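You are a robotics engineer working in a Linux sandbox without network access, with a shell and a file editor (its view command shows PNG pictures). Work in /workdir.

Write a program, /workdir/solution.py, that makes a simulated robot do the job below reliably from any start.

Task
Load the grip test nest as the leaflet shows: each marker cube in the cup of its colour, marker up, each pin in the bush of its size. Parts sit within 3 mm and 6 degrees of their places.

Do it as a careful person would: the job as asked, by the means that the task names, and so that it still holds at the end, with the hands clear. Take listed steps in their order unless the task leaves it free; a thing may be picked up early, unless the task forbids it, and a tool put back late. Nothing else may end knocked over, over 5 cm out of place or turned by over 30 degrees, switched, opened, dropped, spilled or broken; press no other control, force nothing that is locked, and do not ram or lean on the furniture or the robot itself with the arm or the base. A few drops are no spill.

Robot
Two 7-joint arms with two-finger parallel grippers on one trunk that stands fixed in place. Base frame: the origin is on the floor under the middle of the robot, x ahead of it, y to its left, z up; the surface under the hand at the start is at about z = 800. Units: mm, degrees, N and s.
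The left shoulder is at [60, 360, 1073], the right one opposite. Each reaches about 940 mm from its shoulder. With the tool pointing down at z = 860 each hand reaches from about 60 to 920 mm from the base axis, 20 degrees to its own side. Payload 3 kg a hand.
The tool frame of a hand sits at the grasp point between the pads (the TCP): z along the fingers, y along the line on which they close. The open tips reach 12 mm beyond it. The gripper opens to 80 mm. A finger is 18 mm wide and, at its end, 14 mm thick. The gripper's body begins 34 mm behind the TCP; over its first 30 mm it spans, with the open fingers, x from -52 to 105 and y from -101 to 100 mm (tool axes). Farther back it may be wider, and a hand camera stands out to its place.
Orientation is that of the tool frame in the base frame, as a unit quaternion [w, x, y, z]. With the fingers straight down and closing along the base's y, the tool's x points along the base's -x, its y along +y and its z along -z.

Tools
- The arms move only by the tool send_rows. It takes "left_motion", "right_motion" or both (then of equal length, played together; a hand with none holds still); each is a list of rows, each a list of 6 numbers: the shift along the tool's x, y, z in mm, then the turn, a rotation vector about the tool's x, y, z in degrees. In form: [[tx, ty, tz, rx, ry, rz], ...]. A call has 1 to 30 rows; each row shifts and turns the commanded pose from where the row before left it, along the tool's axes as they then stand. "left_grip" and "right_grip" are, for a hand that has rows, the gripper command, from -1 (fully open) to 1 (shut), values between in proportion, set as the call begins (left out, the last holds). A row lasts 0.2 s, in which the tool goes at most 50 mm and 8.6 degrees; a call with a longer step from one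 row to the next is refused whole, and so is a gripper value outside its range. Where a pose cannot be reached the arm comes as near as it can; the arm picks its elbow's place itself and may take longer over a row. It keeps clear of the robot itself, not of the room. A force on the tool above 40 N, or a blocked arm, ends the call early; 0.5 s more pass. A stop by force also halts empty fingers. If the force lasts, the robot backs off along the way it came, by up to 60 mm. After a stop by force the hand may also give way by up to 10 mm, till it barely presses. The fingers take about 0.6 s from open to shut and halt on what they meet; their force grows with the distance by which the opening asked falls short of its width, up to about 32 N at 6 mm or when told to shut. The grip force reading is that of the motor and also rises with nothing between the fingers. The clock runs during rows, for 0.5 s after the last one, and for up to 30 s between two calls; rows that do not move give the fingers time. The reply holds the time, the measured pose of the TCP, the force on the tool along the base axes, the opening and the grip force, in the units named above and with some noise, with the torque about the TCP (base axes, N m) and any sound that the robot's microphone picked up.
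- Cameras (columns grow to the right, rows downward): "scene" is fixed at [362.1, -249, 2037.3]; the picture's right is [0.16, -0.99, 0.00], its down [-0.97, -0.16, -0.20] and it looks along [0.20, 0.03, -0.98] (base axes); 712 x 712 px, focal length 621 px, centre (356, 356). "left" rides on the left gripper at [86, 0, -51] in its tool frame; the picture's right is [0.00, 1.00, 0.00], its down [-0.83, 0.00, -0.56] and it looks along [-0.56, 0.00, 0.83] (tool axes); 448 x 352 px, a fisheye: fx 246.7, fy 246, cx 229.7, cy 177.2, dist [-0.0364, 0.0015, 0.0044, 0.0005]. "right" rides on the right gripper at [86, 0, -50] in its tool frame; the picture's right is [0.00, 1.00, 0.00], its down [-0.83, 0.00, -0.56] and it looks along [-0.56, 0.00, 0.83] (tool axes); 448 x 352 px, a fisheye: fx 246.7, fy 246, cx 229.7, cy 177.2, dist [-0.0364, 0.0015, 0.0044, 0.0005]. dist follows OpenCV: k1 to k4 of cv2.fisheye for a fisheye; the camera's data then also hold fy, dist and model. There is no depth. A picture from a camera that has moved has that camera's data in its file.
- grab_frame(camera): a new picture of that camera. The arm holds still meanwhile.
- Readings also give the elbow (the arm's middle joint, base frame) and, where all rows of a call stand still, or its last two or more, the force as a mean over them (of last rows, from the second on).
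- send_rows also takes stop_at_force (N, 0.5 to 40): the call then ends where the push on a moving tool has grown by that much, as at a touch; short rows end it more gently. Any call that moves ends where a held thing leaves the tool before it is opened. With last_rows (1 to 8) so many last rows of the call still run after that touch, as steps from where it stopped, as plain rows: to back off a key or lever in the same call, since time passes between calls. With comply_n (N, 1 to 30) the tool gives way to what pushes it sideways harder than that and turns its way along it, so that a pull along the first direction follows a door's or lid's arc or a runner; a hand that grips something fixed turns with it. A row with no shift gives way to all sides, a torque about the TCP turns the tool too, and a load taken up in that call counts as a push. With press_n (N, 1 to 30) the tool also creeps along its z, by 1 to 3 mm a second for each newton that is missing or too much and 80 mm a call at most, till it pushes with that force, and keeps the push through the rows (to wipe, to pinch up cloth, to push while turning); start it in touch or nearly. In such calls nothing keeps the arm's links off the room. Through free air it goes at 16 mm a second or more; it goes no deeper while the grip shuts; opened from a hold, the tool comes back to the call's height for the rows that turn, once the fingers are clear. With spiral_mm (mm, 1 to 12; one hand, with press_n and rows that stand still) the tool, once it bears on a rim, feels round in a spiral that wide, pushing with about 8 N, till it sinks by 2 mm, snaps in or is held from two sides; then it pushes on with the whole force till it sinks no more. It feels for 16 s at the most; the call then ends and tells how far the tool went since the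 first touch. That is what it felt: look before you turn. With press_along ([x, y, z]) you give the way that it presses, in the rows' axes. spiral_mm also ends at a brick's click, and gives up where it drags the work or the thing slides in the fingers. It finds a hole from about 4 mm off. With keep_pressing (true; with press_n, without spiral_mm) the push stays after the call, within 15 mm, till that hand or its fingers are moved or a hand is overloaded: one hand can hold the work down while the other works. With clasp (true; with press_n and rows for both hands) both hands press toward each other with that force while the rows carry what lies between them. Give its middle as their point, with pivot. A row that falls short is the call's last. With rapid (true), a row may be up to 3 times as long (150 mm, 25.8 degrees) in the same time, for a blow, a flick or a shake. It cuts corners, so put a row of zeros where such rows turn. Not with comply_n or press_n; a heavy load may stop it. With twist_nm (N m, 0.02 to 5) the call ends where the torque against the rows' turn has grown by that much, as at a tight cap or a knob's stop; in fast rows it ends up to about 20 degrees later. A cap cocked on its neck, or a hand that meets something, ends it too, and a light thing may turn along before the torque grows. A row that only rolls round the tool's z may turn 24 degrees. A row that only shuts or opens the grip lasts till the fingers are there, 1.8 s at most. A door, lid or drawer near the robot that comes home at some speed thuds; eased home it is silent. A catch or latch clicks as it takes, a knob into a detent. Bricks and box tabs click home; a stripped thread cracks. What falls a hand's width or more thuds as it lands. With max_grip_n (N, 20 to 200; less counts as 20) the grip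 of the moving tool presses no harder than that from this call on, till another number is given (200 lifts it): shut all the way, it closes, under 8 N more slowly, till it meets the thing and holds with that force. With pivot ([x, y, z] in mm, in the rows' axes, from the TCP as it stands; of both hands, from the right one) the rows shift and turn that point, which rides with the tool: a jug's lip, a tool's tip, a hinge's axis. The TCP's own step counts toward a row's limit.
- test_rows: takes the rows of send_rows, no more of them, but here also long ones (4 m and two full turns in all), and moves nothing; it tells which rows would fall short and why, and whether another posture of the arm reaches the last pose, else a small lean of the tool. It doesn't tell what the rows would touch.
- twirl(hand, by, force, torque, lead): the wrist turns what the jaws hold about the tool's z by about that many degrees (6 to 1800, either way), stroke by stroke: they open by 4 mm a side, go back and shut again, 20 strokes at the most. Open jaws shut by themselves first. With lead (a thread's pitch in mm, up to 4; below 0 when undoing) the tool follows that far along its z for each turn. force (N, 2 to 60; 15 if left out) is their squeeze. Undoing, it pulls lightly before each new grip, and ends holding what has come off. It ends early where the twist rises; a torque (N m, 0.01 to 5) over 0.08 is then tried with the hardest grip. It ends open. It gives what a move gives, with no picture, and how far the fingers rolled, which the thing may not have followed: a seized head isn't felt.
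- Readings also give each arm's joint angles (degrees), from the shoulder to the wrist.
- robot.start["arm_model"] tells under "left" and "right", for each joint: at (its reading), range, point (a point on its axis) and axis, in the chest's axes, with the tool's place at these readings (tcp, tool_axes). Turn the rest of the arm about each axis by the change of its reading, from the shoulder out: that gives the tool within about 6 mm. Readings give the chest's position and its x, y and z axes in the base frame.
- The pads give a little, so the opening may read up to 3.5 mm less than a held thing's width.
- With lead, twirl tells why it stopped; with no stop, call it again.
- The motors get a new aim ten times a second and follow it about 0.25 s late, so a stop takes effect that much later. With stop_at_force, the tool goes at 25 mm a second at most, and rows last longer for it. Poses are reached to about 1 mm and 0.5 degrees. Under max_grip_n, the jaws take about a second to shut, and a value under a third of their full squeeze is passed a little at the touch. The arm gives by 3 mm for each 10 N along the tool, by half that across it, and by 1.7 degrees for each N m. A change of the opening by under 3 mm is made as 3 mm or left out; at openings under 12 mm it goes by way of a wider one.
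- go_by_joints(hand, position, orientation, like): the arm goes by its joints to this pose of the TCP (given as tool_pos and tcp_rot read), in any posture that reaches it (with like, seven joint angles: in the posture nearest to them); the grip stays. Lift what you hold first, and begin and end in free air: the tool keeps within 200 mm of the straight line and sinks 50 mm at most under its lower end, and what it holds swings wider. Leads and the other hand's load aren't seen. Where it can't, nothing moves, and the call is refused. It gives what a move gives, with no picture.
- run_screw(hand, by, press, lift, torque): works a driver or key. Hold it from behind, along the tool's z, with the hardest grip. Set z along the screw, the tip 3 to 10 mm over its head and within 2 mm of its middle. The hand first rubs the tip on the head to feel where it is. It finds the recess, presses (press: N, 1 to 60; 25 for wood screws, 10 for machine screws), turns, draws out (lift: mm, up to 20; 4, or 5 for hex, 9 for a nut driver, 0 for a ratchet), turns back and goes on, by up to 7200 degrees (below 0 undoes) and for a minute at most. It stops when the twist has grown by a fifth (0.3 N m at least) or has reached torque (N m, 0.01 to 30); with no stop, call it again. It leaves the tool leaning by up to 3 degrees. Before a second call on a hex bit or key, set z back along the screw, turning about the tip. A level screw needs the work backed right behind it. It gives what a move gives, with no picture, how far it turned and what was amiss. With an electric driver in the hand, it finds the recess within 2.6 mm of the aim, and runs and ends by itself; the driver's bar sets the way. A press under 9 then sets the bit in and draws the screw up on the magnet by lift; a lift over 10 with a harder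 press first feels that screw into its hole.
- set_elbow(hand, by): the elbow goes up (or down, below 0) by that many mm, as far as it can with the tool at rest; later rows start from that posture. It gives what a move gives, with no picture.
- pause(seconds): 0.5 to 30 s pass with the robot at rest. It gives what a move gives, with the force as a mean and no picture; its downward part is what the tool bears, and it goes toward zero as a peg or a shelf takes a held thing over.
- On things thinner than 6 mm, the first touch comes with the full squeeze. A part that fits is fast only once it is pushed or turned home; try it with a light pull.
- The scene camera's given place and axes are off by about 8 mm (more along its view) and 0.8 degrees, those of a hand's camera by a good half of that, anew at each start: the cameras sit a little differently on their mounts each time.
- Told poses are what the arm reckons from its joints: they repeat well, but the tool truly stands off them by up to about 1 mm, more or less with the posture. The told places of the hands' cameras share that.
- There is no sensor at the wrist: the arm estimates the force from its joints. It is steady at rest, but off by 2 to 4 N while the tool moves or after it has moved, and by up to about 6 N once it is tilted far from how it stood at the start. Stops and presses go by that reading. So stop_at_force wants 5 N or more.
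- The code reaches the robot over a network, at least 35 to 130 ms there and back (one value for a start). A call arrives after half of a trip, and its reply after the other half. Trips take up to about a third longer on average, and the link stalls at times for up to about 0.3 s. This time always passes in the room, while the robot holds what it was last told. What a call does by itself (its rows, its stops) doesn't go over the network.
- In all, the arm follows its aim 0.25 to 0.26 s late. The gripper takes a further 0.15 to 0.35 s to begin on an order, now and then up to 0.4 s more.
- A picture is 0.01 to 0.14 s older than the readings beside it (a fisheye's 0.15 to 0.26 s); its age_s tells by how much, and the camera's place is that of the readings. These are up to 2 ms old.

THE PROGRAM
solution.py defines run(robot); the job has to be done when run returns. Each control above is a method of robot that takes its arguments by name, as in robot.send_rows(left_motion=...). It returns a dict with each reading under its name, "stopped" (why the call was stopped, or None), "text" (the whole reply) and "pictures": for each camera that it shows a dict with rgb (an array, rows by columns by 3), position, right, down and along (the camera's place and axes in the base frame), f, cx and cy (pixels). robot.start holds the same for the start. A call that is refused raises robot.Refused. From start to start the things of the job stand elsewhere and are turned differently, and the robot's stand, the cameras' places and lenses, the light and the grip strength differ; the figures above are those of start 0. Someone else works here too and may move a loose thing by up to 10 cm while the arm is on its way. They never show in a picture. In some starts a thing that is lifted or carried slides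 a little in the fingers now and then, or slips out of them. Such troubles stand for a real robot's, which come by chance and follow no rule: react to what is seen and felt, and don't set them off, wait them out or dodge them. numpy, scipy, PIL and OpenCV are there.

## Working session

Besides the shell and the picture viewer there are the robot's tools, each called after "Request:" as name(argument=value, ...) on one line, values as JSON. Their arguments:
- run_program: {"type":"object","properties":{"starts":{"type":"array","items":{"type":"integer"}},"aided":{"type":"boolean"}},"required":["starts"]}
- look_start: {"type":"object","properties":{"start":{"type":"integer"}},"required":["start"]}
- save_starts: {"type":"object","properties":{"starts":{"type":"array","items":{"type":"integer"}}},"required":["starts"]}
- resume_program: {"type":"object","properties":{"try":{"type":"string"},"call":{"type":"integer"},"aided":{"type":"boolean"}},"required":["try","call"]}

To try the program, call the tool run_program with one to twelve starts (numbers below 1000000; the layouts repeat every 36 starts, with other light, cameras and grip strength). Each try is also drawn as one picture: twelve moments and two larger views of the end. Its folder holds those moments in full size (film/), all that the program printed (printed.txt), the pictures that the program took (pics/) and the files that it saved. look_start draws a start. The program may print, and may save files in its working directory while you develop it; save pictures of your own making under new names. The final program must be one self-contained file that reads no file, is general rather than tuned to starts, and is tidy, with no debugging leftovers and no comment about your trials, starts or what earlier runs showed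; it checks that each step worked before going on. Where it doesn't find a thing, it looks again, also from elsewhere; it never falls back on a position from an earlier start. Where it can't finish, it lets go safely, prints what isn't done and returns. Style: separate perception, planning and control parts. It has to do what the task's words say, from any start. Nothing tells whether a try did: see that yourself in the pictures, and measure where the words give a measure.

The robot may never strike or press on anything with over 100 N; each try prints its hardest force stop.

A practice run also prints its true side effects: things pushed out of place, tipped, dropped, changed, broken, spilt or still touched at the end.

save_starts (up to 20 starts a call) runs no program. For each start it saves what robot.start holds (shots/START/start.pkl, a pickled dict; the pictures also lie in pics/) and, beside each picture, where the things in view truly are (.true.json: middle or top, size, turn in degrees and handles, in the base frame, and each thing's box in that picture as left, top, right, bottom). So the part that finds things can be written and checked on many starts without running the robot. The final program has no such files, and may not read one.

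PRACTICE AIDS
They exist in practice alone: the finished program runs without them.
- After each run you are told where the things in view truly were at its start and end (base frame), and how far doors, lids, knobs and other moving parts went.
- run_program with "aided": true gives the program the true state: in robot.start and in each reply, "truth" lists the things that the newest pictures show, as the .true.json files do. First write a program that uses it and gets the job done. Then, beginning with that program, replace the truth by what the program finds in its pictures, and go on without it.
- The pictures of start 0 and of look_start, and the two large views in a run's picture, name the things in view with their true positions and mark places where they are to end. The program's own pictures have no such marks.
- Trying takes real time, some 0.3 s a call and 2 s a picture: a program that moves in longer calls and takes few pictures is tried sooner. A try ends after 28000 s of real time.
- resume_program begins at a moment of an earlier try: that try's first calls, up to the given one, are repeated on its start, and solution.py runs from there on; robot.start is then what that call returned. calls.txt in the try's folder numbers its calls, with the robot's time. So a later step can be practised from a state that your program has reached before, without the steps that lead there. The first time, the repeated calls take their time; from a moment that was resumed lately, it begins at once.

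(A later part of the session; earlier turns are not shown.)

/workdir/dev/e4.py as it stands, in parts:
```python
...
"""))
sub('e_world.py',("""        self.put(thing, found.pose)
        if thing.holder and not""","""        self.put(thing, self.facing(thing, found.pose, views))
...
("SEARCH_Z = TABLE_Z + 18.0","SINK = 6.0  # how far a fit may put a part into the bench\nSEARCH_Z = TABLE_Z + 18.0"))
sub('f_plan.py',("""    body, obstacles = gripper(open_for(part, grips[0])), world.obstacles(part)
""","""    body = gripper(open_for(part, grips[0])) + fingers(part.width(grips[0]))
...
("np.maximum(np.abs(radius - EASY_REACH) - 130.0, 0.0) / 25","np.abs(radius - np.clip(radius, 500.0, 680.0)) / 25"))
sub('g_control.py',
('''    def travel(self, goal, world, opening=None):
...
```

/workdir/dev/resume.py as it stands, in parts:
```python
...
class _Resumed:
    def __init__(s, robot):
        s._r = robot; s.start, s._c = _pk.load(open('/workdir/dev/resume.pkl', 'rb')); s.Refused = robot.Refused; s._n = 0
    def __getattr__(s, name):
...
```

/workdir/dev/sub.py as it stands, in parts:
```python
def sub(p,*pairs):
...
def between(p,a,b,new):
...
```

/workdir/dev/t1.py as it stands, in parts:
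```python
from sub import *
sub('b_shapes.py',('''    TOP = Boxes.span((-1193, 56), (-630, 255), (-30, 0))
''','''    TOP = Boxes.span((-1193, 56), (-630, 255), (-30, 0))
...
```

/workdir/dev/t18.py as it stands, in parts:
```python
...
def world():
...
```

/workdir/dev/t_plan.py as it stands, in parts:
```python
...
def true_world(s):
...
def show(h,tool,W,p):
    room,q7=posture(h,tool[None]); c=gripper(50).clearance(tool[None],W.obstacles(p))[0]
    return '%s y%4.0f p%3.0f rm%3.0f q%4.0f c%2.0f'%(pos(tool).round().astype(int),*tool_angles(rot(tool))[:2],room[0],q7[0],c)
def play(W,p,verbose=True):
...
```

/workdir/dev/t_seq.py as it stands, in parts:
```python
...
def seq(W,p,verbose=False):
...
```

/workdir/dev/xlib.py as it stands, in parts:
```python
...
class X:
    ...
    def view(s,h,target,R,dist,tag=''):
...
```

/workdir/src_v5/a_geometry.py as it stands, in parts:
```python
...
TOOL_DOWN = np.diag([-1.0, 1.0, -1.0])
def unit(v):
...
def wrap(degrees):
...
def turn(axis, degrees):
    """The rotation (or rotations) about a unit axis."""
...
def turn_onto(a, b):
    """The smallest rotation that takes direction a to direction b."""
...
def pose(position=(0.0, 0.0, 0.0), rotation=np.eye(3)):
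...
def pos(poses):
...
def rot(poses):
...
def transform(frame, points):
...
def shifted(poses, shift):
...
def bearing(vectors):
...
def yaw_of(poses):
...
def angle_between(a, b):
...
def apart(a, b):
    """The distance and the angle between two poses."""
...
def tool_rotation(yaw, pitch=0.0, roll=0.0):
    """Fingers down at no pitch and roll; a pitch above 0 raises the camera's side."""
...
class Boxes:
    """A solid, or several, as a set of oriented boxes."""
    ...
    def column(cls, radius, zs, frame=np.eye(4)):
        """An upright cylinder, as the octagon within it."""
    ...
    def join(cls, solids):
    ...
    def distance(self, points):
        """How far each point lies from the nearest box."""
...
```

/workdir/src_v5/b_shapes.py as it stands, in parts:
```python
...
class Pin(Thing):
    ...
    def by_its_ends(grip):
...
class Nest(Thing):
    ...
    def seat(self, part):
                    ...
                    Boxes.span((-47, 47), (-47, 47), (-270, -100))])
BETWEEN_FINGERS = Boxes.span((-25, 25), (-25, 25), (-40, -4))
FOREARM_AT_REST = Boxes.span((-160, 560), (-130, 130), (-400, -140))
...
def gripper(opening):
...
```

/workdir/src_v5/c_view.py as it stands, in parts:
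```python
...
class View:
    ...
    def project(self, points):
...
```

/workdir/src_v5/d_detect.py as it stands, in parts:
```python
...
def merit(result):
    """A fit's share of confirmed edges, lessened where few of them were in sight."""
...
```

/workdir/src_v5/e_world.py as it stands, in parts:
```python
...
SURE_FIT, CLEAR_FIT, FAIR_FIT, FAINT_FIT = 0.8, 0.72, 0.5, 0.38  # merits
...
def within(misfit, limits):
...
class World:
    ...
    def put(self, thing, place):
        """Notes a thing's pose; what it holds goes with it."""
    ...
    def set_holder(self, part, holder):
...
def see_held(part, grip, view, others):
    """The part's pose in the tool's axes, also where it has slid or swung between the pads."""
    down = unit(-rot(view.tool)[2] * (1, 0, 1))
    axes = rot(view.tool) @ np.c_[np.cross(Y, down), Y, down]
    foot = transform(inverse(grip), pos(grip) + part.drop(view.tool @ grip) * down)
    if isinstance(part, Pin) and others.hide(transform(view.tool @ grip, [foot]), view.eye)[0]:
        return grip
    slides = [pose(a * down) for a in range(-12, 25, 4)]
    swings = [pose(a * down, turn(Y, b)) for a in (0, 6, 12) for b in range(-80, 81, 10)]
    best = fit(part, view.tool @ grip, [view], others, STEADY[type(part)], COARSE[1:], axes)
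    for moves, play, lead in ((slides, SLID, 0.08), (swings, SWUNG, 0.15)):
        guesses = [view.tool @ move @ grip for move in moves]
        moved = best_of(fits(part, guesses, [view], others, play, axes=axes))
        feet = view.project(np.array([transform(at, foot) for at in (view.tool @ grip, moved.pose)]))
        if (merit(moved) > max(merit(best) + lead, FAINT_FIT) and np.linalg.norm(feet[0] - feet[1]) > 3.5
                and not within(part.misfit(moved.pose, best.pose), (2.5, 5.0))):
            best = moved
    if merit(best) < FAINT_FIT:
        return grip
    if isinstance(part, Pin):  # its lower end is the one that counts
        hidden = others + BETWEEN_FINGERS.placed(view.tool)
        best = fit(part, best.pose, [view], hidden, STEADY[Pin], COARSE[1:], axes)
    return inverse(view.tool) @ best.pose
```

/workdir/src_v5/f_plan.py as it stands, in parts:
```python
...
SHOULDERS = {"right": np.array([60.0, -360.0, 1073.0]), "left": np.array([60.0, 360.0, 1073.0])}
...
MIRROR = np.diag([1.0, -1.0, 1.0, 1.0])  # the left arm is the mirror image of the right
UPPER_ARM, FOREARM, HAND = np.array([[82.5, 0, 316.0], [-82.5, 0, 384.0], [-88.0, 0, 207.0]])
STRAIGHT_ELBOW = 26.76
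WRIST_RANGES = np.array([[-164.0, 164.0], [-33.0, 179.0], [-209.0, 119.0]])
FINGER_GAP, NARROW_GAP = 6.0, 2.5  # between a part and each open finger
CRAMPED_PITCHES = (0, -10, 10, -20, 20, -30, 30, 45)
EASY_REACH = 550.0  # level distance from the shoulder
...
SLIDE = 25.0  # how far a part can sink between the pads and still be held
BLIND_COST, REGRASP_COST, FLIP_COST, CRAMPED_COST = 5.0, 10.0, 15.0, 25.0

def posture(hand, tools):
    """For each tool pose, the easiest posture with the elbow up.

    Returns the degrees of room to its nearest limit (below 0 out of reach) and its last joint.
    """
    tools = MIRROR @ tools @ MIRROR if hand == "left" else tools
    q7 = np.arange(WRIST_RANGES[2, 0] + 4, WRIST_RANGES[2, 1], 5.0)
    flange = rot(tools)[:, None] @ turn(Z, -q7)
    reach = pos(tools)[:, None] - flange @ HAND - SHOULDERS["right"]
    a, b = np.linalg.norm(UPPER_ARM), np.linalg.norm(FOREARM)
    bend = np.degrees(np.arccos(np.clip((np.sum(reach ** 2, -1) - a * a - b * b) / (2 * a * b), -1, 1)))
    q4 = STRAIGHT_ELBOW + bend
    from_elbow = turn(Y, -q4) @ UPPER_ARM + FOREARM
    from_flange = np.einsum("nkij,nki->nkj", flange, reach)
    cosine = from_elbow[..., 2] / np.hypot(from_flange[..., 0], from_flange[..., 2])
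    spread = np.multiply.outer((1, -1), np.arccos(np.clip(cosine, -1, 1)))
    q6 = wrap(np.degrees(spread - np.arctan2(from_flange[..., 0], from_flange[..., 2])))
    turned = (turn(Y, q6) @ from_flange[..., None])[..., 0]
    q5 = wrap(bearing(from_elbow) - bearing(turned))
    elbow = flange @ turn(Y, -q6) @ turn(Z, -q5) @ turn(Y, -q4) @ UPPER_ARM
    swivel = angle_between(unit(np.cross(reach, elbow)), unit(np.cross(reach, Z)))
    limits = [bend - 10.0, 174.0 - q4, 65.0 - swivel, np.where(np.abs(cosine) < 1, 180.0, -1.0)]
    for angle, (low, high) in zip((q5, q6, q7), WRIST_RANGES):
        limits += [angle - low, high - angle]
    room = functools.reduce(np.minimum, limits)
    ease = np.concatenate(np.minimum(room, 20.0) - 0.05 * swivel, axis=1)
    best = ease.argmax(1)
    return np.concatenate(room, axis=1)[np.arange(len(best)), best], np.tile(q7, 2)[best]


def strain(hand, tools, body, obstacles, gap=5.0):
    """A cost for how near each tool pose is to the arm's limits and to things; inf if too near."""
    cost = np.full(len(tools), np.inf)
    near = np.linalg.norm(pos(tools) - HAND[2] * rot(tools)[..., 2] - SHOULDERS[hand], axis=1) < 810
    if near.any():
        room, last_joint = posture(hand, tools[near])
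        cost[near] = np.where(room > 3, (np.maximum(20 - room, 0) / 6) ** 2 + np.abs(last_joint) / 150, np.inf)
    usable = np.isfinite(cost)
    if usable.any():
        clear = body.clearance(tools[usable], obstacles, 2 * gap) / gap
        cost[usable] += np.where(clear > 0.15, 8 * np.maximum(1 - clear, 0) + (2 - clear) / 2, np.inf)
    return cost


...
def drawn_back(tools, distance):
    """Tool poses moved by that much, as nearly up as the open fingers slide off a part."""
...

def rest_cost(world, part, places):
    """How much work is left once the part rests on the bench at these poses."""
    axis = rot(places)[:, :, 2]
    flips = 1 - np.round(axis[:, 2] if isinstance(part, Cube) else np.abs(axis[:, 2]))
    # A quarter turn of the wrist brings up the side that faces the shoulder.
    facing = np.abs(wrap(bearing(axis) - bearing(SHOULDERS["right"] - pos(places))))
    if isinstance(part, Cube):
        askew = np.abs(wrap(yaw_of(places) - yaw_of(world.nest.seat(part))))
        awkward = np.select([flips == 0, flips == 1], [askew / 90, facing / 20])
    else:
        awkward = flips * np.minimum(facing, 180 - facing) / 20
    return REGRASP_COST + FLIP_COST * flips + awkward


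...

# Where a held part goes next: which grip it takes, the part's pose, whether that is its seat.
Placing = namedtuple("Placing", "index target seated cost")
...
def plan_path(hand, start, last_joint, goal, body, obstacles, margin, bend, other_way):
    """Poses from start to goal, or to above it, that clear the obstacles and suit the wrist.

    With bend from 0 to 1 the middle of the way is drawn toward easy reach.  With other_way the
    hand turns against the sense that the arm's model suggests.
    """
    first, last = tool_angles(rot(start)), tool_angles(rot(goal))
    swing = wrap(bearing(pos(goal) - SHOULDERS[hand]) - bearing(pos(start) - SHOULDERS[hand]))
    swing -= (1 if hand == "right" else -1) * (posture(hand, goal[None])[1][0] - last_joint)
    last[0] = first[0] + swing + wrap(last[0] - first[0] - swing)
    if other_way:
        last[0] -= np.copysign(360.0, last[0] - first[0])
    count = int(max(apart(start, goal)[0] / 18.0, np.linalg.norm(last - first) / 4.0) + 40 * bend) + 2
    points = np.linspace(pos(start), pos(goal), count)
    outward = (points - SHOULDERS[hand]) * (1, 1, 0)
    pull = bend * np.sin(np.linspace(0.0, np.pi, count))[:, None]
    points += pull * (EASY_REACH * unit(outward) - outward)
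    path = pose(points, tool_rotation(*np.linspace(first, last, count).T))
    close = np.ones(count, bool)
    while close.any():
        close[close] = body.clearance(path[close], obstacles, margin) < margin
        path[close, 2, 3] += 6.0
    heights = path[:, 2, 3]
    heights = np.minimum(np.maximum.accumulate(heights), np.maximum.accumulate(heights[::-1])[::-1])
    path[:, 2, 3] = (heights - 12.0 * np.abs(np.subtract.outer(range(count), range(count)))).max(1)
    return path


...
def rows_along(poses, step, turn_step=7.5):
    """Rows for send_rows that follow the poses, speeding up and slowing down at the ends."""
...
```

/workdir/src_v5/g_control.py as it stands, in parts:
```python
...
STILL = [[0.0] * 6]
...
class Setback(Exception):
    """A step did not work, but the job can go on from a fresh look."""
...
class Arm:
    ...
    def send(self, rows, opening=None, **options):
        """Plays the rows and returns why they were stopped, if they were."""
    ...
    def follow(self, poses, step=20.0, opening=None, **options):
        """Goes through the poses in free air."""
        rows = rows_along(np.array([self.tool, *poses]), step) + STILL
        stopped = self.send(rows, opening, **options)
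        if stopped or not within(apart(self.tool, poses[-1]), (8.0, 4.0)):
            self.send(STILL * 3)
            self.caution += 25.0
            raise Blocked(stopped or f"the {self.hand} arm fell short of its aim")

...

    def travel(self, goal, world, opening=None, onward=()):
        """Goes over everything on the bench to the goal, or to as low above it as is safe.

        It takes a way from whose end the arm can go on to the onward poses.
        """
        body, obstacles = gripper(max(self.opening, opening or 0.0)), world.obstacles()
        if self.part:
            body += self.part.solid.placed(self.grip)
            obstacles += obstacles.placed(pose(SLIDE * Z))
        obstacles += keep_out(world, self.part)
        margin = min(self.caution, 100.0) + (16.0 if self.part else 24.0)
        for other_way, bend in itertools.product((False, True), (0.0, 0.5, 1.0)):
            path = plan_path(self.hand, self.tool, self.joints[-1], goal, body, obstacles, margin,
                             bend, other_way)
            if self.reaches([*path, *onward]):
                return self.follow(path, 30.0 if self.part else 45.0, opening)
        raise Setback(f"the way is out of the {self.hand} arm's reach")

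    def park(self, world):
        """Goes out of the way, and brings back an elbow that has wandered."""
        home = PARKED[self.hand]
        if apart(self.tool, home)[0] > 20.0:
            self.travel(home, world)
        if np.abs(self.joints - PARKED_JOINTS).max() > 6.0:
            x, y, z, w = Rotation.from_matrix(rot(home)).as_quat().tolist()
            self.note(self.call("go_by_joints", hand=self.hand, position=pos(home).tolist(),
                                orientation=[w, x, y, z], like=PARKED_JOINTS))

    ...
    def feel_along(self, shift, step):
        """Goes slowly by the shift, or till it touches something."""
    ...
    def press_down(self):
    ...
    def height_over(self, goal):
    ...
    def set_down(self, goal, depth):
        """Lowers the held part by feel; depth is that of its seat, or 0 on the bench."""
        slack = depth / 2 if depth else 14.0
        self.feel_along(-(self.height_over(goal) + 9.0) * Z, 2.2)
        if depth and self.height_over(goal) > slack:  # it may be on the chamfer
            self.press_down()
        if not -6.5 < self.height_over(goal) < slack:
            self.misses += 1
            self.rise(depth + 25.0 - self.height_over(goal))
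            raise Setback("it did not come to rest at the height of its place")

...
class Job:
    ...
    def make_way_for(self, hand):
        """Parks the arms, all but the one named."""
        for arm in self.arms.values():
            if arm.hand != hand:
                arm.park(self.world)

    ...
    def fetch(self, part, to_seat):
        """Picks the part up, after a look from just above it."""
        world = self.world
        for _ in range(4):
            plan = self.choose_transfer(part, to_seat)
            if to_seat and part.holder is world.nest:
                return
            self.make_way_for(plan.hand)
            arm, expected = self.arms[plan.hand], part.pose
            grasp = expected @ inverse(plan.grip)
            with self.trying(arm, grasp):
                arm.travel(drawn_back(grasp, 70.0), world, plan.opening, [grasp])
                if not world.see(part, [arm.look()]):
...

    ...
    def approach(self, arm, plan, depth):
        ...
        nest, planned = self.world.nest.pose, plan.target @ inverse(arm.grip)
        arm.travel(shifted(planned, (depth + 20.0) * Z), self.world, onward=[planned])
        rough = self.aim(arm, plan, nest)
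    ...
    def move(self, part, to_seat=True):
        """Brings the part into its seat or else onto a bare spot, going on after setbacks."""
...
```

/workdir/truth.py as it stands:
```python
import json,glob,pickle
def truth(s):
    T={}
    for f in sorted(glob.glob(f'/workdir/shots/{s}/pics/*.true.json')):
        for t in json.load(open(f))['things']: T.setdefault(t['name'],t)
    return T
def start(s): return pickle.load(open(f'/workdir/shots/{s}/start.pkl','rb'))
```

```bash
cd /workdir/dev && cat > /tmp/e.py <<'E'
import sys; sys.path.insert(0,'/workdir/dev')
from sub import *
sub('b_shapes.py',
('''BETWEEN_FINGERS =''','''WRIST_SWEEP = Boxes.column(165.0, (-240, -175))  # where the forearm's end may be, in any posture
BETWEEN_FINGERS ='''))
sub('e_world.py',
('''        feet = view.project(np.array([transform(at, foot) for at in (view.tool @ grip, moved.pose)]))
        if (merit(moved) > max(merit(best) + lead, FAINT_FIT) and np.linalg.norm(feet[0] - feet[1]) > 3.5
''','''        feet = np.array([transform(at, foot) for at in (view.tool @ grip, moved.pose)])
        rows_apart = np.ptp(view.project(feet)[:, 1])  # the pads allow no move to the side
        if (merit(moved) > max(merit(best) + lead, FAINT_FIT) and rows_apart > 3.5
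'''))
sub('f_plan.py',
('''STRAIGHT_ELBOW = 26.76
''','''STRAIGHT_ELBOW = 26.76
# The forearm's end, with the plate at its side, as balls round the middle of the wrist.
FOREARM_BALLS, BALL_RADIUS = pose([(0, 0, 0), (0, 75, 0), (0, 55, -100), (0, 10, -200)]), 57.0
'''),
('''def posture(hand, tools):
    """For each tool pose, the easiest posture with the elbow up.

    Returns the degrees of room to its nearest limit (below 0 out of reach) and its last joint.
    """
    tools = MIRROR @ tools @ MIRROR if hand == "left" else tools
''','''def mirrored(hand, poses):
    return MIRROR @ poses @ MIRROR if hand == "left" else poses


def posture(hand, tools):
    """For each tool pose, the easiest posture with the elbow up.

    Returns the degrees of room to its nearest limit (below 0 out of reach), and the angles of
    its last two joints.
    """
    tools = mirrored(hand, tools)
'''),
('''    bend = np.degrees(np.arccos(np.clip((np.sum(reach ** 2, -1) - a * a - b * b) / (2 * a * b), -1, 1)))
''','''    stretch = (np.sum(reach ** 2, -1) - a * a - b * b) / (2 * a * b)
    bend = np.degrees(np.arccos(np.clip(stretch, -1, 1)))
'''),
('''    best = ease.argmax(1)
    return np.concatenate(room, axis=1)[np.arange(len(best)), best], np.tile(q7, 2)[best]
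''','''    branch, angle = np.divmod(ease.argmax(1), len(q7))
    best = branch, np.arange(len(tools)), angle
    return room[best], q6[best], q7[angle]


def forearm_gap(hand, tools, q6, q7, obstacles):
    """For each tool pose, how far the forearm's end is from the obstacles.

    The straighter the wrist, the farther the forearm may swing round the hand in a small move.
    """
    tools = mirrored(hand, tools)
    swings = np.array([[-600.0], [0.0], [600.0]]) / np.maximum(np.abs(q6), 7.0)
    flange = rot(tools) @ turn(Z, swings - q7)
    forearm = pose(pos(tools) - flange @ HAND, flange @ turn(Y, -q6))
    balls = pos(mirrored(hand, forearm[:, :, None] @ FOREARM_BALLS))
    gaps = obstacles.distance(balls.reshape(-1, 3)).reshape(balls.shape[:-1])
    return gaps.min((0, 2)) - BALL_RADIUS
'''),
('''    near = np.linalg.norm(pos(tools) - HAND[2] * rot(tools)[..., 2] - SHOULDERS[hand], axis=1) < 810
    if near.any():
        room, last_joint = posture(hand, tools[near])
        cost[near] = np.where(room > 3, (np.maximum(20 - room, 0) / 6) ** 2 + np.abs(last_joint) / 150, np.inf)
''','''    wrists = pos(tools) - HAND[2] * rot(tools)[..., 2]
    near = np.linalg.norm(wrists - SHOULDERS[hand], axis=1) < 810
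    if near.any():
        room, q6, q7 = posture(hand, tools[near])
        forearm = forearm_gap(hand, tools[near], q6, q7, obstacles)
        shortfalls = np.maximum([(20 - room) / 6, (25 - q6) / 12, (40 - forearm) / 12], 0)
        effort = np.sum(shortfalls ** 2, axis=0) + np.abs(q7) / 150
        cost[near] = np.where((room > 3) & (forearm > 12), effort, np.inf)
'''),
('''        cost[usable] += np.where(clear > 0.15, 8 * np.maximum(1 - clear, 0) + (2 - clear) / 2, np.inf)
''','''        crowding = 8 * np.maximum(1 - clear, 0) + (2 - clear) / 2
        cost[usable] += np.where(clear > 0.15, crowding, np.inf)
'''),
('''(posture(hand, goal[None])[1][0] - last_joint)''','''(posture(hand, goal[None])[2][0] - last_joint)'''))
between('f_plan.py','def rest_cost(','# Where a held part goes next','''def rest_cost(world, part, places, spot):
    """How much work is left once the part rests at a spot on the bench in these poses."""
    axis = rot(places)[:, :, 2]
    flips = 1 - np.round(axis[:, 2] if isinstance(part, Cube) else np.abs(axis[:, 2]))
    # A part is turned upright by a slanted grasp from the side that is to come up.
    sides = np.arange(0, 360, 10)
    slanted = pose(spot + 30.0 * Z, tool_rotation(sides + 180.0, -30.0))
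    by_side = np.minimum(strain("right", slanted, gripper(50.0), world.obstacles(part)), 9.0)
    if isinstance(part, Pin):
        by_side = np.minimum(by_side, np.roll(by_side, len(sides) // 2))
    awkward = (flips == 1) * np.interp(bearing(axis), sides, by_side, period=360)
    if isinstance(part, Cube):
        awkward += (flips == 0) * np.abs(wrap(yaw_of(places) - yaw_of(world.nest.seat(part)))) / 90
    return REGRASP_COST + FLIP_COST * flips + awkward


def rest_options(world, part, grips, spots):
    """Poses of the part on the bare bench: the grip's index, the pose and a cost for each."""
    indices, places, tilts = [], [], []
    for index, grip in enumerate(grips):
        if isinstance(part, Cube):
            stances = [(axis, part.HALF) for axis in rot(grip).T]
        elif part.by_its_ends(grip):
            stances = [(Z, part.radius)]
        else:
            axis = rot(grip)[:, 2]
            stances = [(axis, part.HALF), (unit(np.cross(axis, Y)), part.radius)]
        for axis, height in stances:
            up = axis * -np.sign(axis[2])
            tilt = angle_between(up, -Z)
            if tilt < 69:
                tools = turn(Z, np.arange(0, 360, 20)) @ TOOL_DOWN @ turn_onto(up, -Z)
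                places.append(pose(height * Z, tools @ rot(grip)))
                indices += [index] * len(tools)
                tilts += [tilt] * len(tools)
    places = np.reshape(places, (-1, 4, 4))
    costs = [cost + np.divide(tilts, 30) + rest_cost(world, part, places, spot)
             for spot, cost in spots]
    places = np.reshape([shifted(places, spot) for spot, _ in spots], (-1, 4, 4))
    return np.array(indices * len(spots), int), places, np.ravel(costs)


''')
sub('g_control.py',
('''        rows = rows_along(np.array([self.tool, *poses]), step) + STILL
        stopped = self.send(rows, opening, **options)
        if stopped or not within(apart(self.tool, poses[-1]), (8.0, 4.0)):
''','''        rows = rows_along(np.array([self.tool, *poses]), step) + STILL
        allowed = 8.0 + apart(self.tool, poses[-1])[0] / 80  # rows go by the tool's own axes
        stopped = self.send(rows, opening, **options)
        if stopped or not within(apart(self.tool, poses[-1]), (allowed, 4.0)):
'''),
('''    def travel(self, goal, world, opening=None, onward=()):
        """Goes over everything on the bench to the goal, or to as low above it as is safe.

        It takes a way from whose end the arm can go on to the onward poses.
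        """
        body, obstacles = gripper(max(self.opening, opening or 0.0)), world.obstacles()
''','''    def travel(self, goal, world, opening=None, onward=()):
        """Goes over everything on the bench to the goal, or to as low above it as is safe.

        It takes a way from whose end the arm can go on to the onward poses.
        """
        body = gripper(max(self.opening, opening or 0.0)) + WRIST_SWEEP
        obstacles = world.obstacles()
'''),
('''    def park(self, world):
''','''    def go_over(self, goal, above, world, opening=None):
        """Travels to a pose above the goal, in a posture that lets the arm go down to it."""
        self.travel(above, world, opening, [goal])
        if forearm_gap(self.hand, goal[None], *self.joints[5:, None], world.obstacles()) < 5.0:
            raise Setback(f"the {self.hand} forearm would come down on something")

    def park(self, world):
'''),
('''        slack = depth / 2 if depth else 14.0
        self.feel_along(-(self.height_over(goal) + 9.0) * Z, 2.2)
        if depth and self.height_over(goal) > slack:  # it may be on the chamfer
            self.press_down()
        if not -6.5 < self.height_over(goal) < slack:
''','''        lowest, highest = (-6.5, depth / 2) if depth else (-SLIDE, 14.0 + 3.0 * self.misses)
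        self.feel_along((lowest - 2.5 - self.height_over(goal)) * Z, 2.2)
        if depth and self.height_over(goal) > highest:  # it may be on the chamfer
            self.press_down()
        if not lowest < self.height_over(goal) < highest:
'''),
('''        """Parks the arms, all but the one named."""
        for arm in self.arms.values():
            if arm.hand != hand:
''','''        """Parks the arms that hold nothing, all but the one named."""
        for arm in self.arms.values():
            if arm.hand != hand and not arm.part:
'''),
('''arm.travel(drawn_back(grasp, 70.0), world, plan.opening, [grasp])''','''arm.go_over(grasp, drawn_back(grasp, 70.0), world, plan.opening)'''),
('''arm.travel(shifted(planned, (depth + 20.0) * Z), self.world, onward=[planned])''','''arm.go_over(planned, shifted(planned, (depth + 20.0) * Z), self.world)'''))
E
python /tmp/e.py && cd .. && ./build.sh none && cd dev && sed -i "s/room,q7=posture(h,tool\[None\]); c=/room,q6,q7=posture(h,tool[None]); fg=forearm_gap(h,tool[None],q6,q7,W.obstacles(p))[0]; c=/; s/q%4.0f c%2.0f'%(pos(tool).round().astype(int),\*tool_angles(rot(tool))\[:2\],room\[0\],q7\[0\],c)/q6%4.0f q7%4.0f c%2.0f fg%3.0f'%(pos(tool).round().astype(int),*tool_angles(rot(tool))[:2],room[0],q6[0],q7[0],c,fg)/" t_plan.py && export OMP_NUM_THREADS=1 OPENBLAS_NUM_THREADS=1 && sed -n 1,100p ../src/a_geometry.py && timeout 300 python t_seq.py 0 3 && timeout 300 python t_seq.py 3 6
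```

```text
"""Loads the grip test nest: five marker cubes into their cups, three pins into their bushes.

The parts go in the leaflet's order and each marker is turned as the leaflet draws it.  The file
has five sections: geometry, the shapes of the things, perception (pictures to poses), planning
(poses to grasps and paths) and control (moves, checks and the job).  Units: mm, degrees, N.
"""
import contextlib
import copy
import functools
import itertools
from collections import Counter, defaultdict, namedtuple

import cv2
import numpy as np
from scipy.spatial.transform import Rotation, Slerp

# ======================================================================================
# Geometry.  A pose is a 4 x 4 matrix; most helpers also take stacks of them.
# ======================================================================================

X, Y, Z = np.eye(3)
TOOL_DOWN = np.diag([-1.0, 1.0, -1.0])


def unit(v):
    return v / (np.linalg.norm(v, axis=-1, keepdims=True) + 1e-12)


def wrap(degrees):
    return (degrees + 180.0) % 360.0 - 180.0


def turn(axis, degrees):
    """The rotation (or rotations) about a unit axis."""
    cross = np.cross(np.eye(3), axis)
    a = np.radians(np.asarray(degrees, float))[..., None, None]
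    return np.eye(3) + np.sin(a) * cross + (1.0 - np.cos(a)) * (cross @ cross)


def turn_onto(a, b):
    """The smallest rotation that takes direction a to direction b."""
    return turn(unit(np.cross(a, b)), angle_between(a, b))


def from_rotvec(degrees):
    return Rotation.from_rotvec(degrees, degrees=True).as_matrix()


def to_rotvec(rotation):
    return Rotation.from_matrix(rotation).as_rotvec(degrees=True)


def pose(position=(0.0, 0.0, 0.0), rotation=np.eye(3)):
    position, rotation = np.asarray(position, float), np.asarray(rotation, float)
    result = np.zeros(np.broadcast_shapes(position.shape[:-1], rotation.shape[:-2]) + (4, 4))
    result[..., :3, :3], result[..., :3, 3], result[..., 3, 3] = rotation, position, 1.0
    return result


def flat(x, y, z, yaw=0.0):
    return pose((x, y, z), turn(Z, yaw))


def pos(poses):
    return poses[..., :3, 3]


def rot(poses):
    return poses[..., :3, :3]


def inverse(poses):
    back = np.swapaxes(rot(poses), -1, -2)
    return pose(-(back @ pos(poses)[..., None])[..., 0], back)


def transform(frame, points):
    return np.asarray(points, float) @ rot(frame).T + pos(frame)


def shifted(poses, shift):
    return pose(pos(poses) + shift, rot(poses))


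def bearing(vectors):
    return np.degrees(np.arctan2(vectors[..., 1], vectors[..., 0]))


def yaw_of(poses):
    return bearing(rot(poses)[..., 0])


def angle_between(a, b):
    return np.degrees(np.arccos(np.clip(np.sum(a * b, axis=-1), -1.0, 1.0)))


def apart(a, b):
    """The distance and the angle between two poses."""
    return np.linalg.norm(pos(a) - pos(b)), np.linalg.norm(to_rotvec(rot(a).T @ rot(b)))

   steel r [ 816 -197  818] y -23 p  0 rm 25 q6  58 q7  35 c 6 fg101 -> [ 700 -100  818] y  20 p  0 rm 56 q6  44 q7   0 c 6 fg123 False 54.0 26.0
   steel l [695 -87 816] y -70 p-22 rm 45 q6  30 q7 -55 c 2 fg103 -> [638  10 844] y 100 p 68 rm 57 q6  58 q7  35 c11 fg102 False 22.7 12.5
   steel r [640   0 844] y  25 p  0 rm 59 q6  45 q7   5 c25 fg172 -> [ 717 -315  852] y   3 p  0 rm 64 q6  43 q7   0 c 2 fg122 True 0.1 0.1
   green r [ 610 -214  830] y -35 p  0 rm 51 q6  31 q7  50 c18 fg169 -> [480 -80 830] y  40 p  0 rm 38 q6  26 q7  -5 c18 fg180 False 26.0 25.7
   green r [474 -73 830] y -50 p-33 rm 24 q6  28 q7  95 c13 fg 94 -> [491 -80 828] y  -0 p 57 rm 52 q6  99 q7  15 c 7 fg128 False 16.6 12.3
   green r [480 -80 830] y  90 p  0 rm 38 q6  26 q7 -55 c18 fg180 -> [ 643 -313  842] y  89 p -0 rm 54 q6  34 q7 -85 c 6 fg142 True 1.3 1.0
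   steel r [789 -67 816] y -33 p  0 rm 17 q6  62 q7  55 c 4 fg127 -> [ 700 -120  816] y  80 p -0 rm 58 q6  43 q7 -60 c 4 fg124 False 31.4 27.5
   steel r [ 700 -120  816] y  80 p-26 rm 63 q6  34 q7-100 c 2 fg 93 -> [ 530 -160  830] y-180 p 64 rm 20 q6  46 q7  -5 c 1 fg118 False 30.4 19.5
   steel r [ 540 -160  844] y  30 p  0 rm 41 q6  29 q7  -5 c28 fg177 -> [ 819 -275  852] y   9 p  0 rm 30 q6  59 q7  -5 c 2 fg123 True 0.1 0.0
[(('pin', 3), 2), ((1, 3), 1)] 10.6546790599823
   steel r [ 809 -132  816] y  80 p-22 rm 32 q6  47 q7 -85 c 2 fg 74 -> [ 531 -177  844] y 160 p 68 rm 32 q6  56 q7 -15 c11 fg108 False 22.8 12.4
   steel r [ 540 -180  844] y  25 p  0 rm 39 q6  28 q7  -5 c24 fg166 -> [ 740 -291  852] y  -1 p -0 rm 59 q6  46 q7   5 c 9 fg124 True 0.1 0.0
   copper l [748  83 820] y -74 p-22 rm 51 q6  36 q7 -80 c 6 fg122 -> [ 491 -117  844] y 160 p 68 rm 29 q6  45 q7 -20 c11 fg 95 False 17.3 12.4
   copper r [ 500 -120  844] y  25 p  0 rm 37 q6  27 q7   5 c30 fg181 -> [ 788 -212  852] y  13 p -0 rm 39 q6  55 q7   0 c11 fg124 True 0.0 0.0
   copper l [615 -12 820] y -87 p-22 rm 63 q6  30 q7 -90 c 6 fg144 -> [555  29 844] y 120 p 68 rm 26 q6  48 q7  15 c11 fg137 False 17.3 12.4
   copper r [560  20 844] y  30 p  0 rm 63 q6  39 q7   5 c30 fg170 -> [ 760 -129  852] y  23 p  0 rm 41 q6  54 q7  -5 c11 fg125 True 0.1 0.0
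[(('pin', 2), 3)] 6.5328733921051025
```

```bash
cd /workdir && mkdir -p /tmp/old && cat src_v5/[a-z]_*.py > /tmp/old/core.py && cd dev && sed -i "1s|.*|import sys,pickle,os; sys.path.insert(0,os.environ.get('CORE_DIR','/workdir')); sys.path.insert(0,'/workdir/dev')|" util.py && export OMP_NUM_THREADS=1 OPENBLAS_NUM_THREADS=1 && (CORE_DIR=/tmp/old timeout 560 python t_seq.py 0 120 > /tmp/old.txt 2>&1 & timeout 560 python t_seq.py 0 120 > /tmp/new.txt 2>&1; wait); cat /tmp/old.txt; echo; cat /tmp/new.txt
```

```text
[(('pin', 2), 29), (('pin', 3), 22), ((0, 1), 10), ((1, 1), 16), ((1, 2), 23), ((1, 3), 8), ((2, 2), 4), ((2, 3), 8)] 166.58998084068298

[(('pin', 2), 29), (('pin', 3), 22), ((0, 1), 10), ((1, 1), 16), ((1, 2), 22), ((1, 3), 9), ((2, 2), 2), ((2, 3), 10)] 177.64035034179688
```

```bash
cd /workdir/dev && cat > t_all.py <<'E'
from t_seq import *
for s in range(36):
    out=[]
    for k in range(8):
        W=true_world(s)
        for q in W.parts[:k]: W.put(q,W.nest.seat(q)); W.set_holder(q,W.nest)
        out.append(','.join(o.split('(')[0] for o in seq(W,W.parts[k])))
    print(s,' '.join(out),flush=True)
E
export OMP_NUM_THREADS=1 OPENBLAS_NUM_THREADS=1 && (CORE_DIR=/tmp/old timeout 560 python t_all.py > /tmp/old.txt 2>&1 & timeout 560 python t_all.py > /tmp/new.txt 2>&1; wait); paste -d'|' /tmp/old.txt /tmp/new.txt | column -t -s'|'
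```

```text
bash: column: command not found
```

```bash
paste -d'|' /tmp/old.txt /tmp/new.txt | sed 's/|/   |   /'
```

```text
0 r1 r4 r3 l4 r3 l10,r0 l11,r0 l10,r0   |   0 r1 r4 r3 l4 r3 l10,r0 l11,r0 l10,r0
1 r7 r4 r4 r5 r3 r7 r7 r3   |   1 r8 r4 r4 r5 r3 r7 r7 r3
2 r6 r4 r4 r5 r4 l10,r0 l10,r0 l10,r0   |   2 r6 r4 r4 r5 r4 l10,r0 l10,r0 l10,r0
3 r5 r4 r4 r5 r4 l7 l11,r0 l10,r0   |   3 r5 r4 r4 r5 r4 l7 l11,r0 l10,r0
4 r3 r4 r3 r4 r3 l10,r0 l10,r0 l10,r0   |   4 r3 r4 r3 r4 r3 l10,r0 l10,r0 l10,r0
5 r1 l9 r11 l4 l11 l3 l10,r0 l10,r0   |   5 r1 l9 r11 l4 l11 l4 l10,r0 l10,r0
6 r3 l9 r4 l4 r11 l4 l10,r0 l10,r0   |   6 r3 l9 r4 l4 l13,r1 l4 l10,r0 l10,r0
7 r3 r9 r3 r4 r3 r9 l10,r0 l10,r0   |   7 r3 r9 r3 r4 r3 r9 l10,r0 l10,r0
8 r1 l14,r1 r8 r4 r7 l12,r0 l11,r0 l10,r0   |   8 r1 l14,r1 r8 r4 r7 l12,r0 l11,r0 l10,r0
9 r1 l14,r1 r6 r4 l4 l10,r0 l10,r0 l10,r0   |   9 r1 l14,r1 r6 r4 l4 l10,r0 l10,r0 l10,r0
10 r8 r4 r4 r5 r4 l11,r1 l11,r2 l10,r1   |   10 r8 r4 r4 r5 r4 l11,r1 l11,r2 l10,r1
11 r6 r4 r4 r5 r4 l10,r0 l10,r0 l10,r0   |   11 r6 r4 r4 r5 r4 l10,r0 l10,r0 l10,r0
12 r3 r4 r4 r5 r3 r3 r5 l10,r0   |   12 r3 r4 r4 r5 r3 r3 r5 l10,r0
13 r3 r4 r4 r5 r4 l11,r0 l11,r0 l10,r0   |   13 r3 r4 r4 r5 r4 l11,r0 l11,r0 l10,r0
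14 r4 r9 r4 r5 r4 r5 l10,r0 l10,r0   |   14 r4 r9 r4 r5 r4 r5 l10,r0 l10,r0
15 r1 r4 r4 l4 r4 l3 l11,r0 l10,r0   |   15 r1 r4 r4 l4 r4 l3 l11,r0 l10,r0
16 r11 r4 r3 r4 r3 l11,r1 l10,r0 l10,r0   |   16 r12 r4 r3 r4 r3 l11,r1 l10,r0 l10,r0
17 r3 r4 r4 r5 r3 r3 r5 r5   |   17 r3 r4 r4 r5 r3 r3 r5 r5
18 r7 r4 r3 r5 r3 r3 r5 r7   |   18 r8 r4 r3 r5 r3 r3 r5 r7
19 r1 r4 r3 l4 r3 l6 l11,r0 l10,r0   |   19 r1 r4 r3 l4 r3 l6 l11,r0 l10,r0
20 r8 r4 r3 r5 r3 l12,r0 l10,r0 l10,r0   |   20 r8 r4 r3 r5 r3 l12,r0 l10,r0 l10,r0
21 r8 l16,r1 r4 r5 r10 r9 l11,r2 l10,r1   |   21 r8 l16,r1 r4 r5 r10 r9 l11,r2 l10,r2
22 r3 r4 r4 r5 r3 r6 l10,r0 l10,r0   |   22 r3 r4 r4 r5 r3 r6 l10,r0 l10,r0
23 r7 r7 r4 r5 r4 r8 l11,r0 l10,r0   |   23 r7 r7 r4 r5 r4 r8 l11,r0 l10,r0
24 r1 r4 r4 l4 r4 l7 l10,r0 l10,r0   |   24 r1 r4 r4 l4 r4 l7 l10,r0 l10,r0
25 r7 r4 r3 r4 r3 r5 r10 l10,r0   |   25 r8 r4 r3 r4 r3 r5 r10 l10,r0
26 r1 r4 r3 l4 r3 l11,r0 l11,r0 l10,r0   |   26 r1 r4 r3 l4 r3 l11,r0 l11,r0 l10,r0
27 r1 r5 r3 r4 r3 l10,r0 l10,r0 l10,r0   |   27 r1 r5 r3 r4 r3 l10,r0 l10,r0 l10,r0
28 r1 r4 r3 l4 r3 l10,r0 l10,r0 l10,r0   |   28 r1 r4 r3 l4 r3 l10,r0 l10,r0 l10,r0
29 r7 r4 r4 r5 r3 l11,r1 l11,r0 l12,r0   |   29 r10 r4 r4 r5 r3 l11,r2 l11,r0 l12,r0
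30 r15 l14,r1 r3 r5 r3 l11,r3 l11,r1 l11,r1   |   30 r17 l14,r1 r3 r5 r3 l11,r3 l11,r1 l11,r1
31 r10 r4 r3 r4 r3 r3 r6 l10,r0   |   31 r10 r4 r3 r4 r3 r3 r6 l10,r0
32 r3 r4 r4 l4 r4 r7 r7 l10,r0   |   32 r3 r4 r4 l4 r4 r7 r7 l10,r0
33 r1 r4 r4 r5 r4 l8 l10,r0 l10,r0   |   33 r1 r4 r4 r5 r4 l8 l10,r0 l10,r0
34 r7 r4 r4 r5 r4 r0 r2 r2   |   34 r8 r4 r4 r5 r4 r0 r2 r2
35 r8 r9 r3 r4 r3 l12,r0 l10,r0 l10,r0   |   35 r10 r9 r3 r4 r3 l12,r0 l10,r0 l10,r0
```

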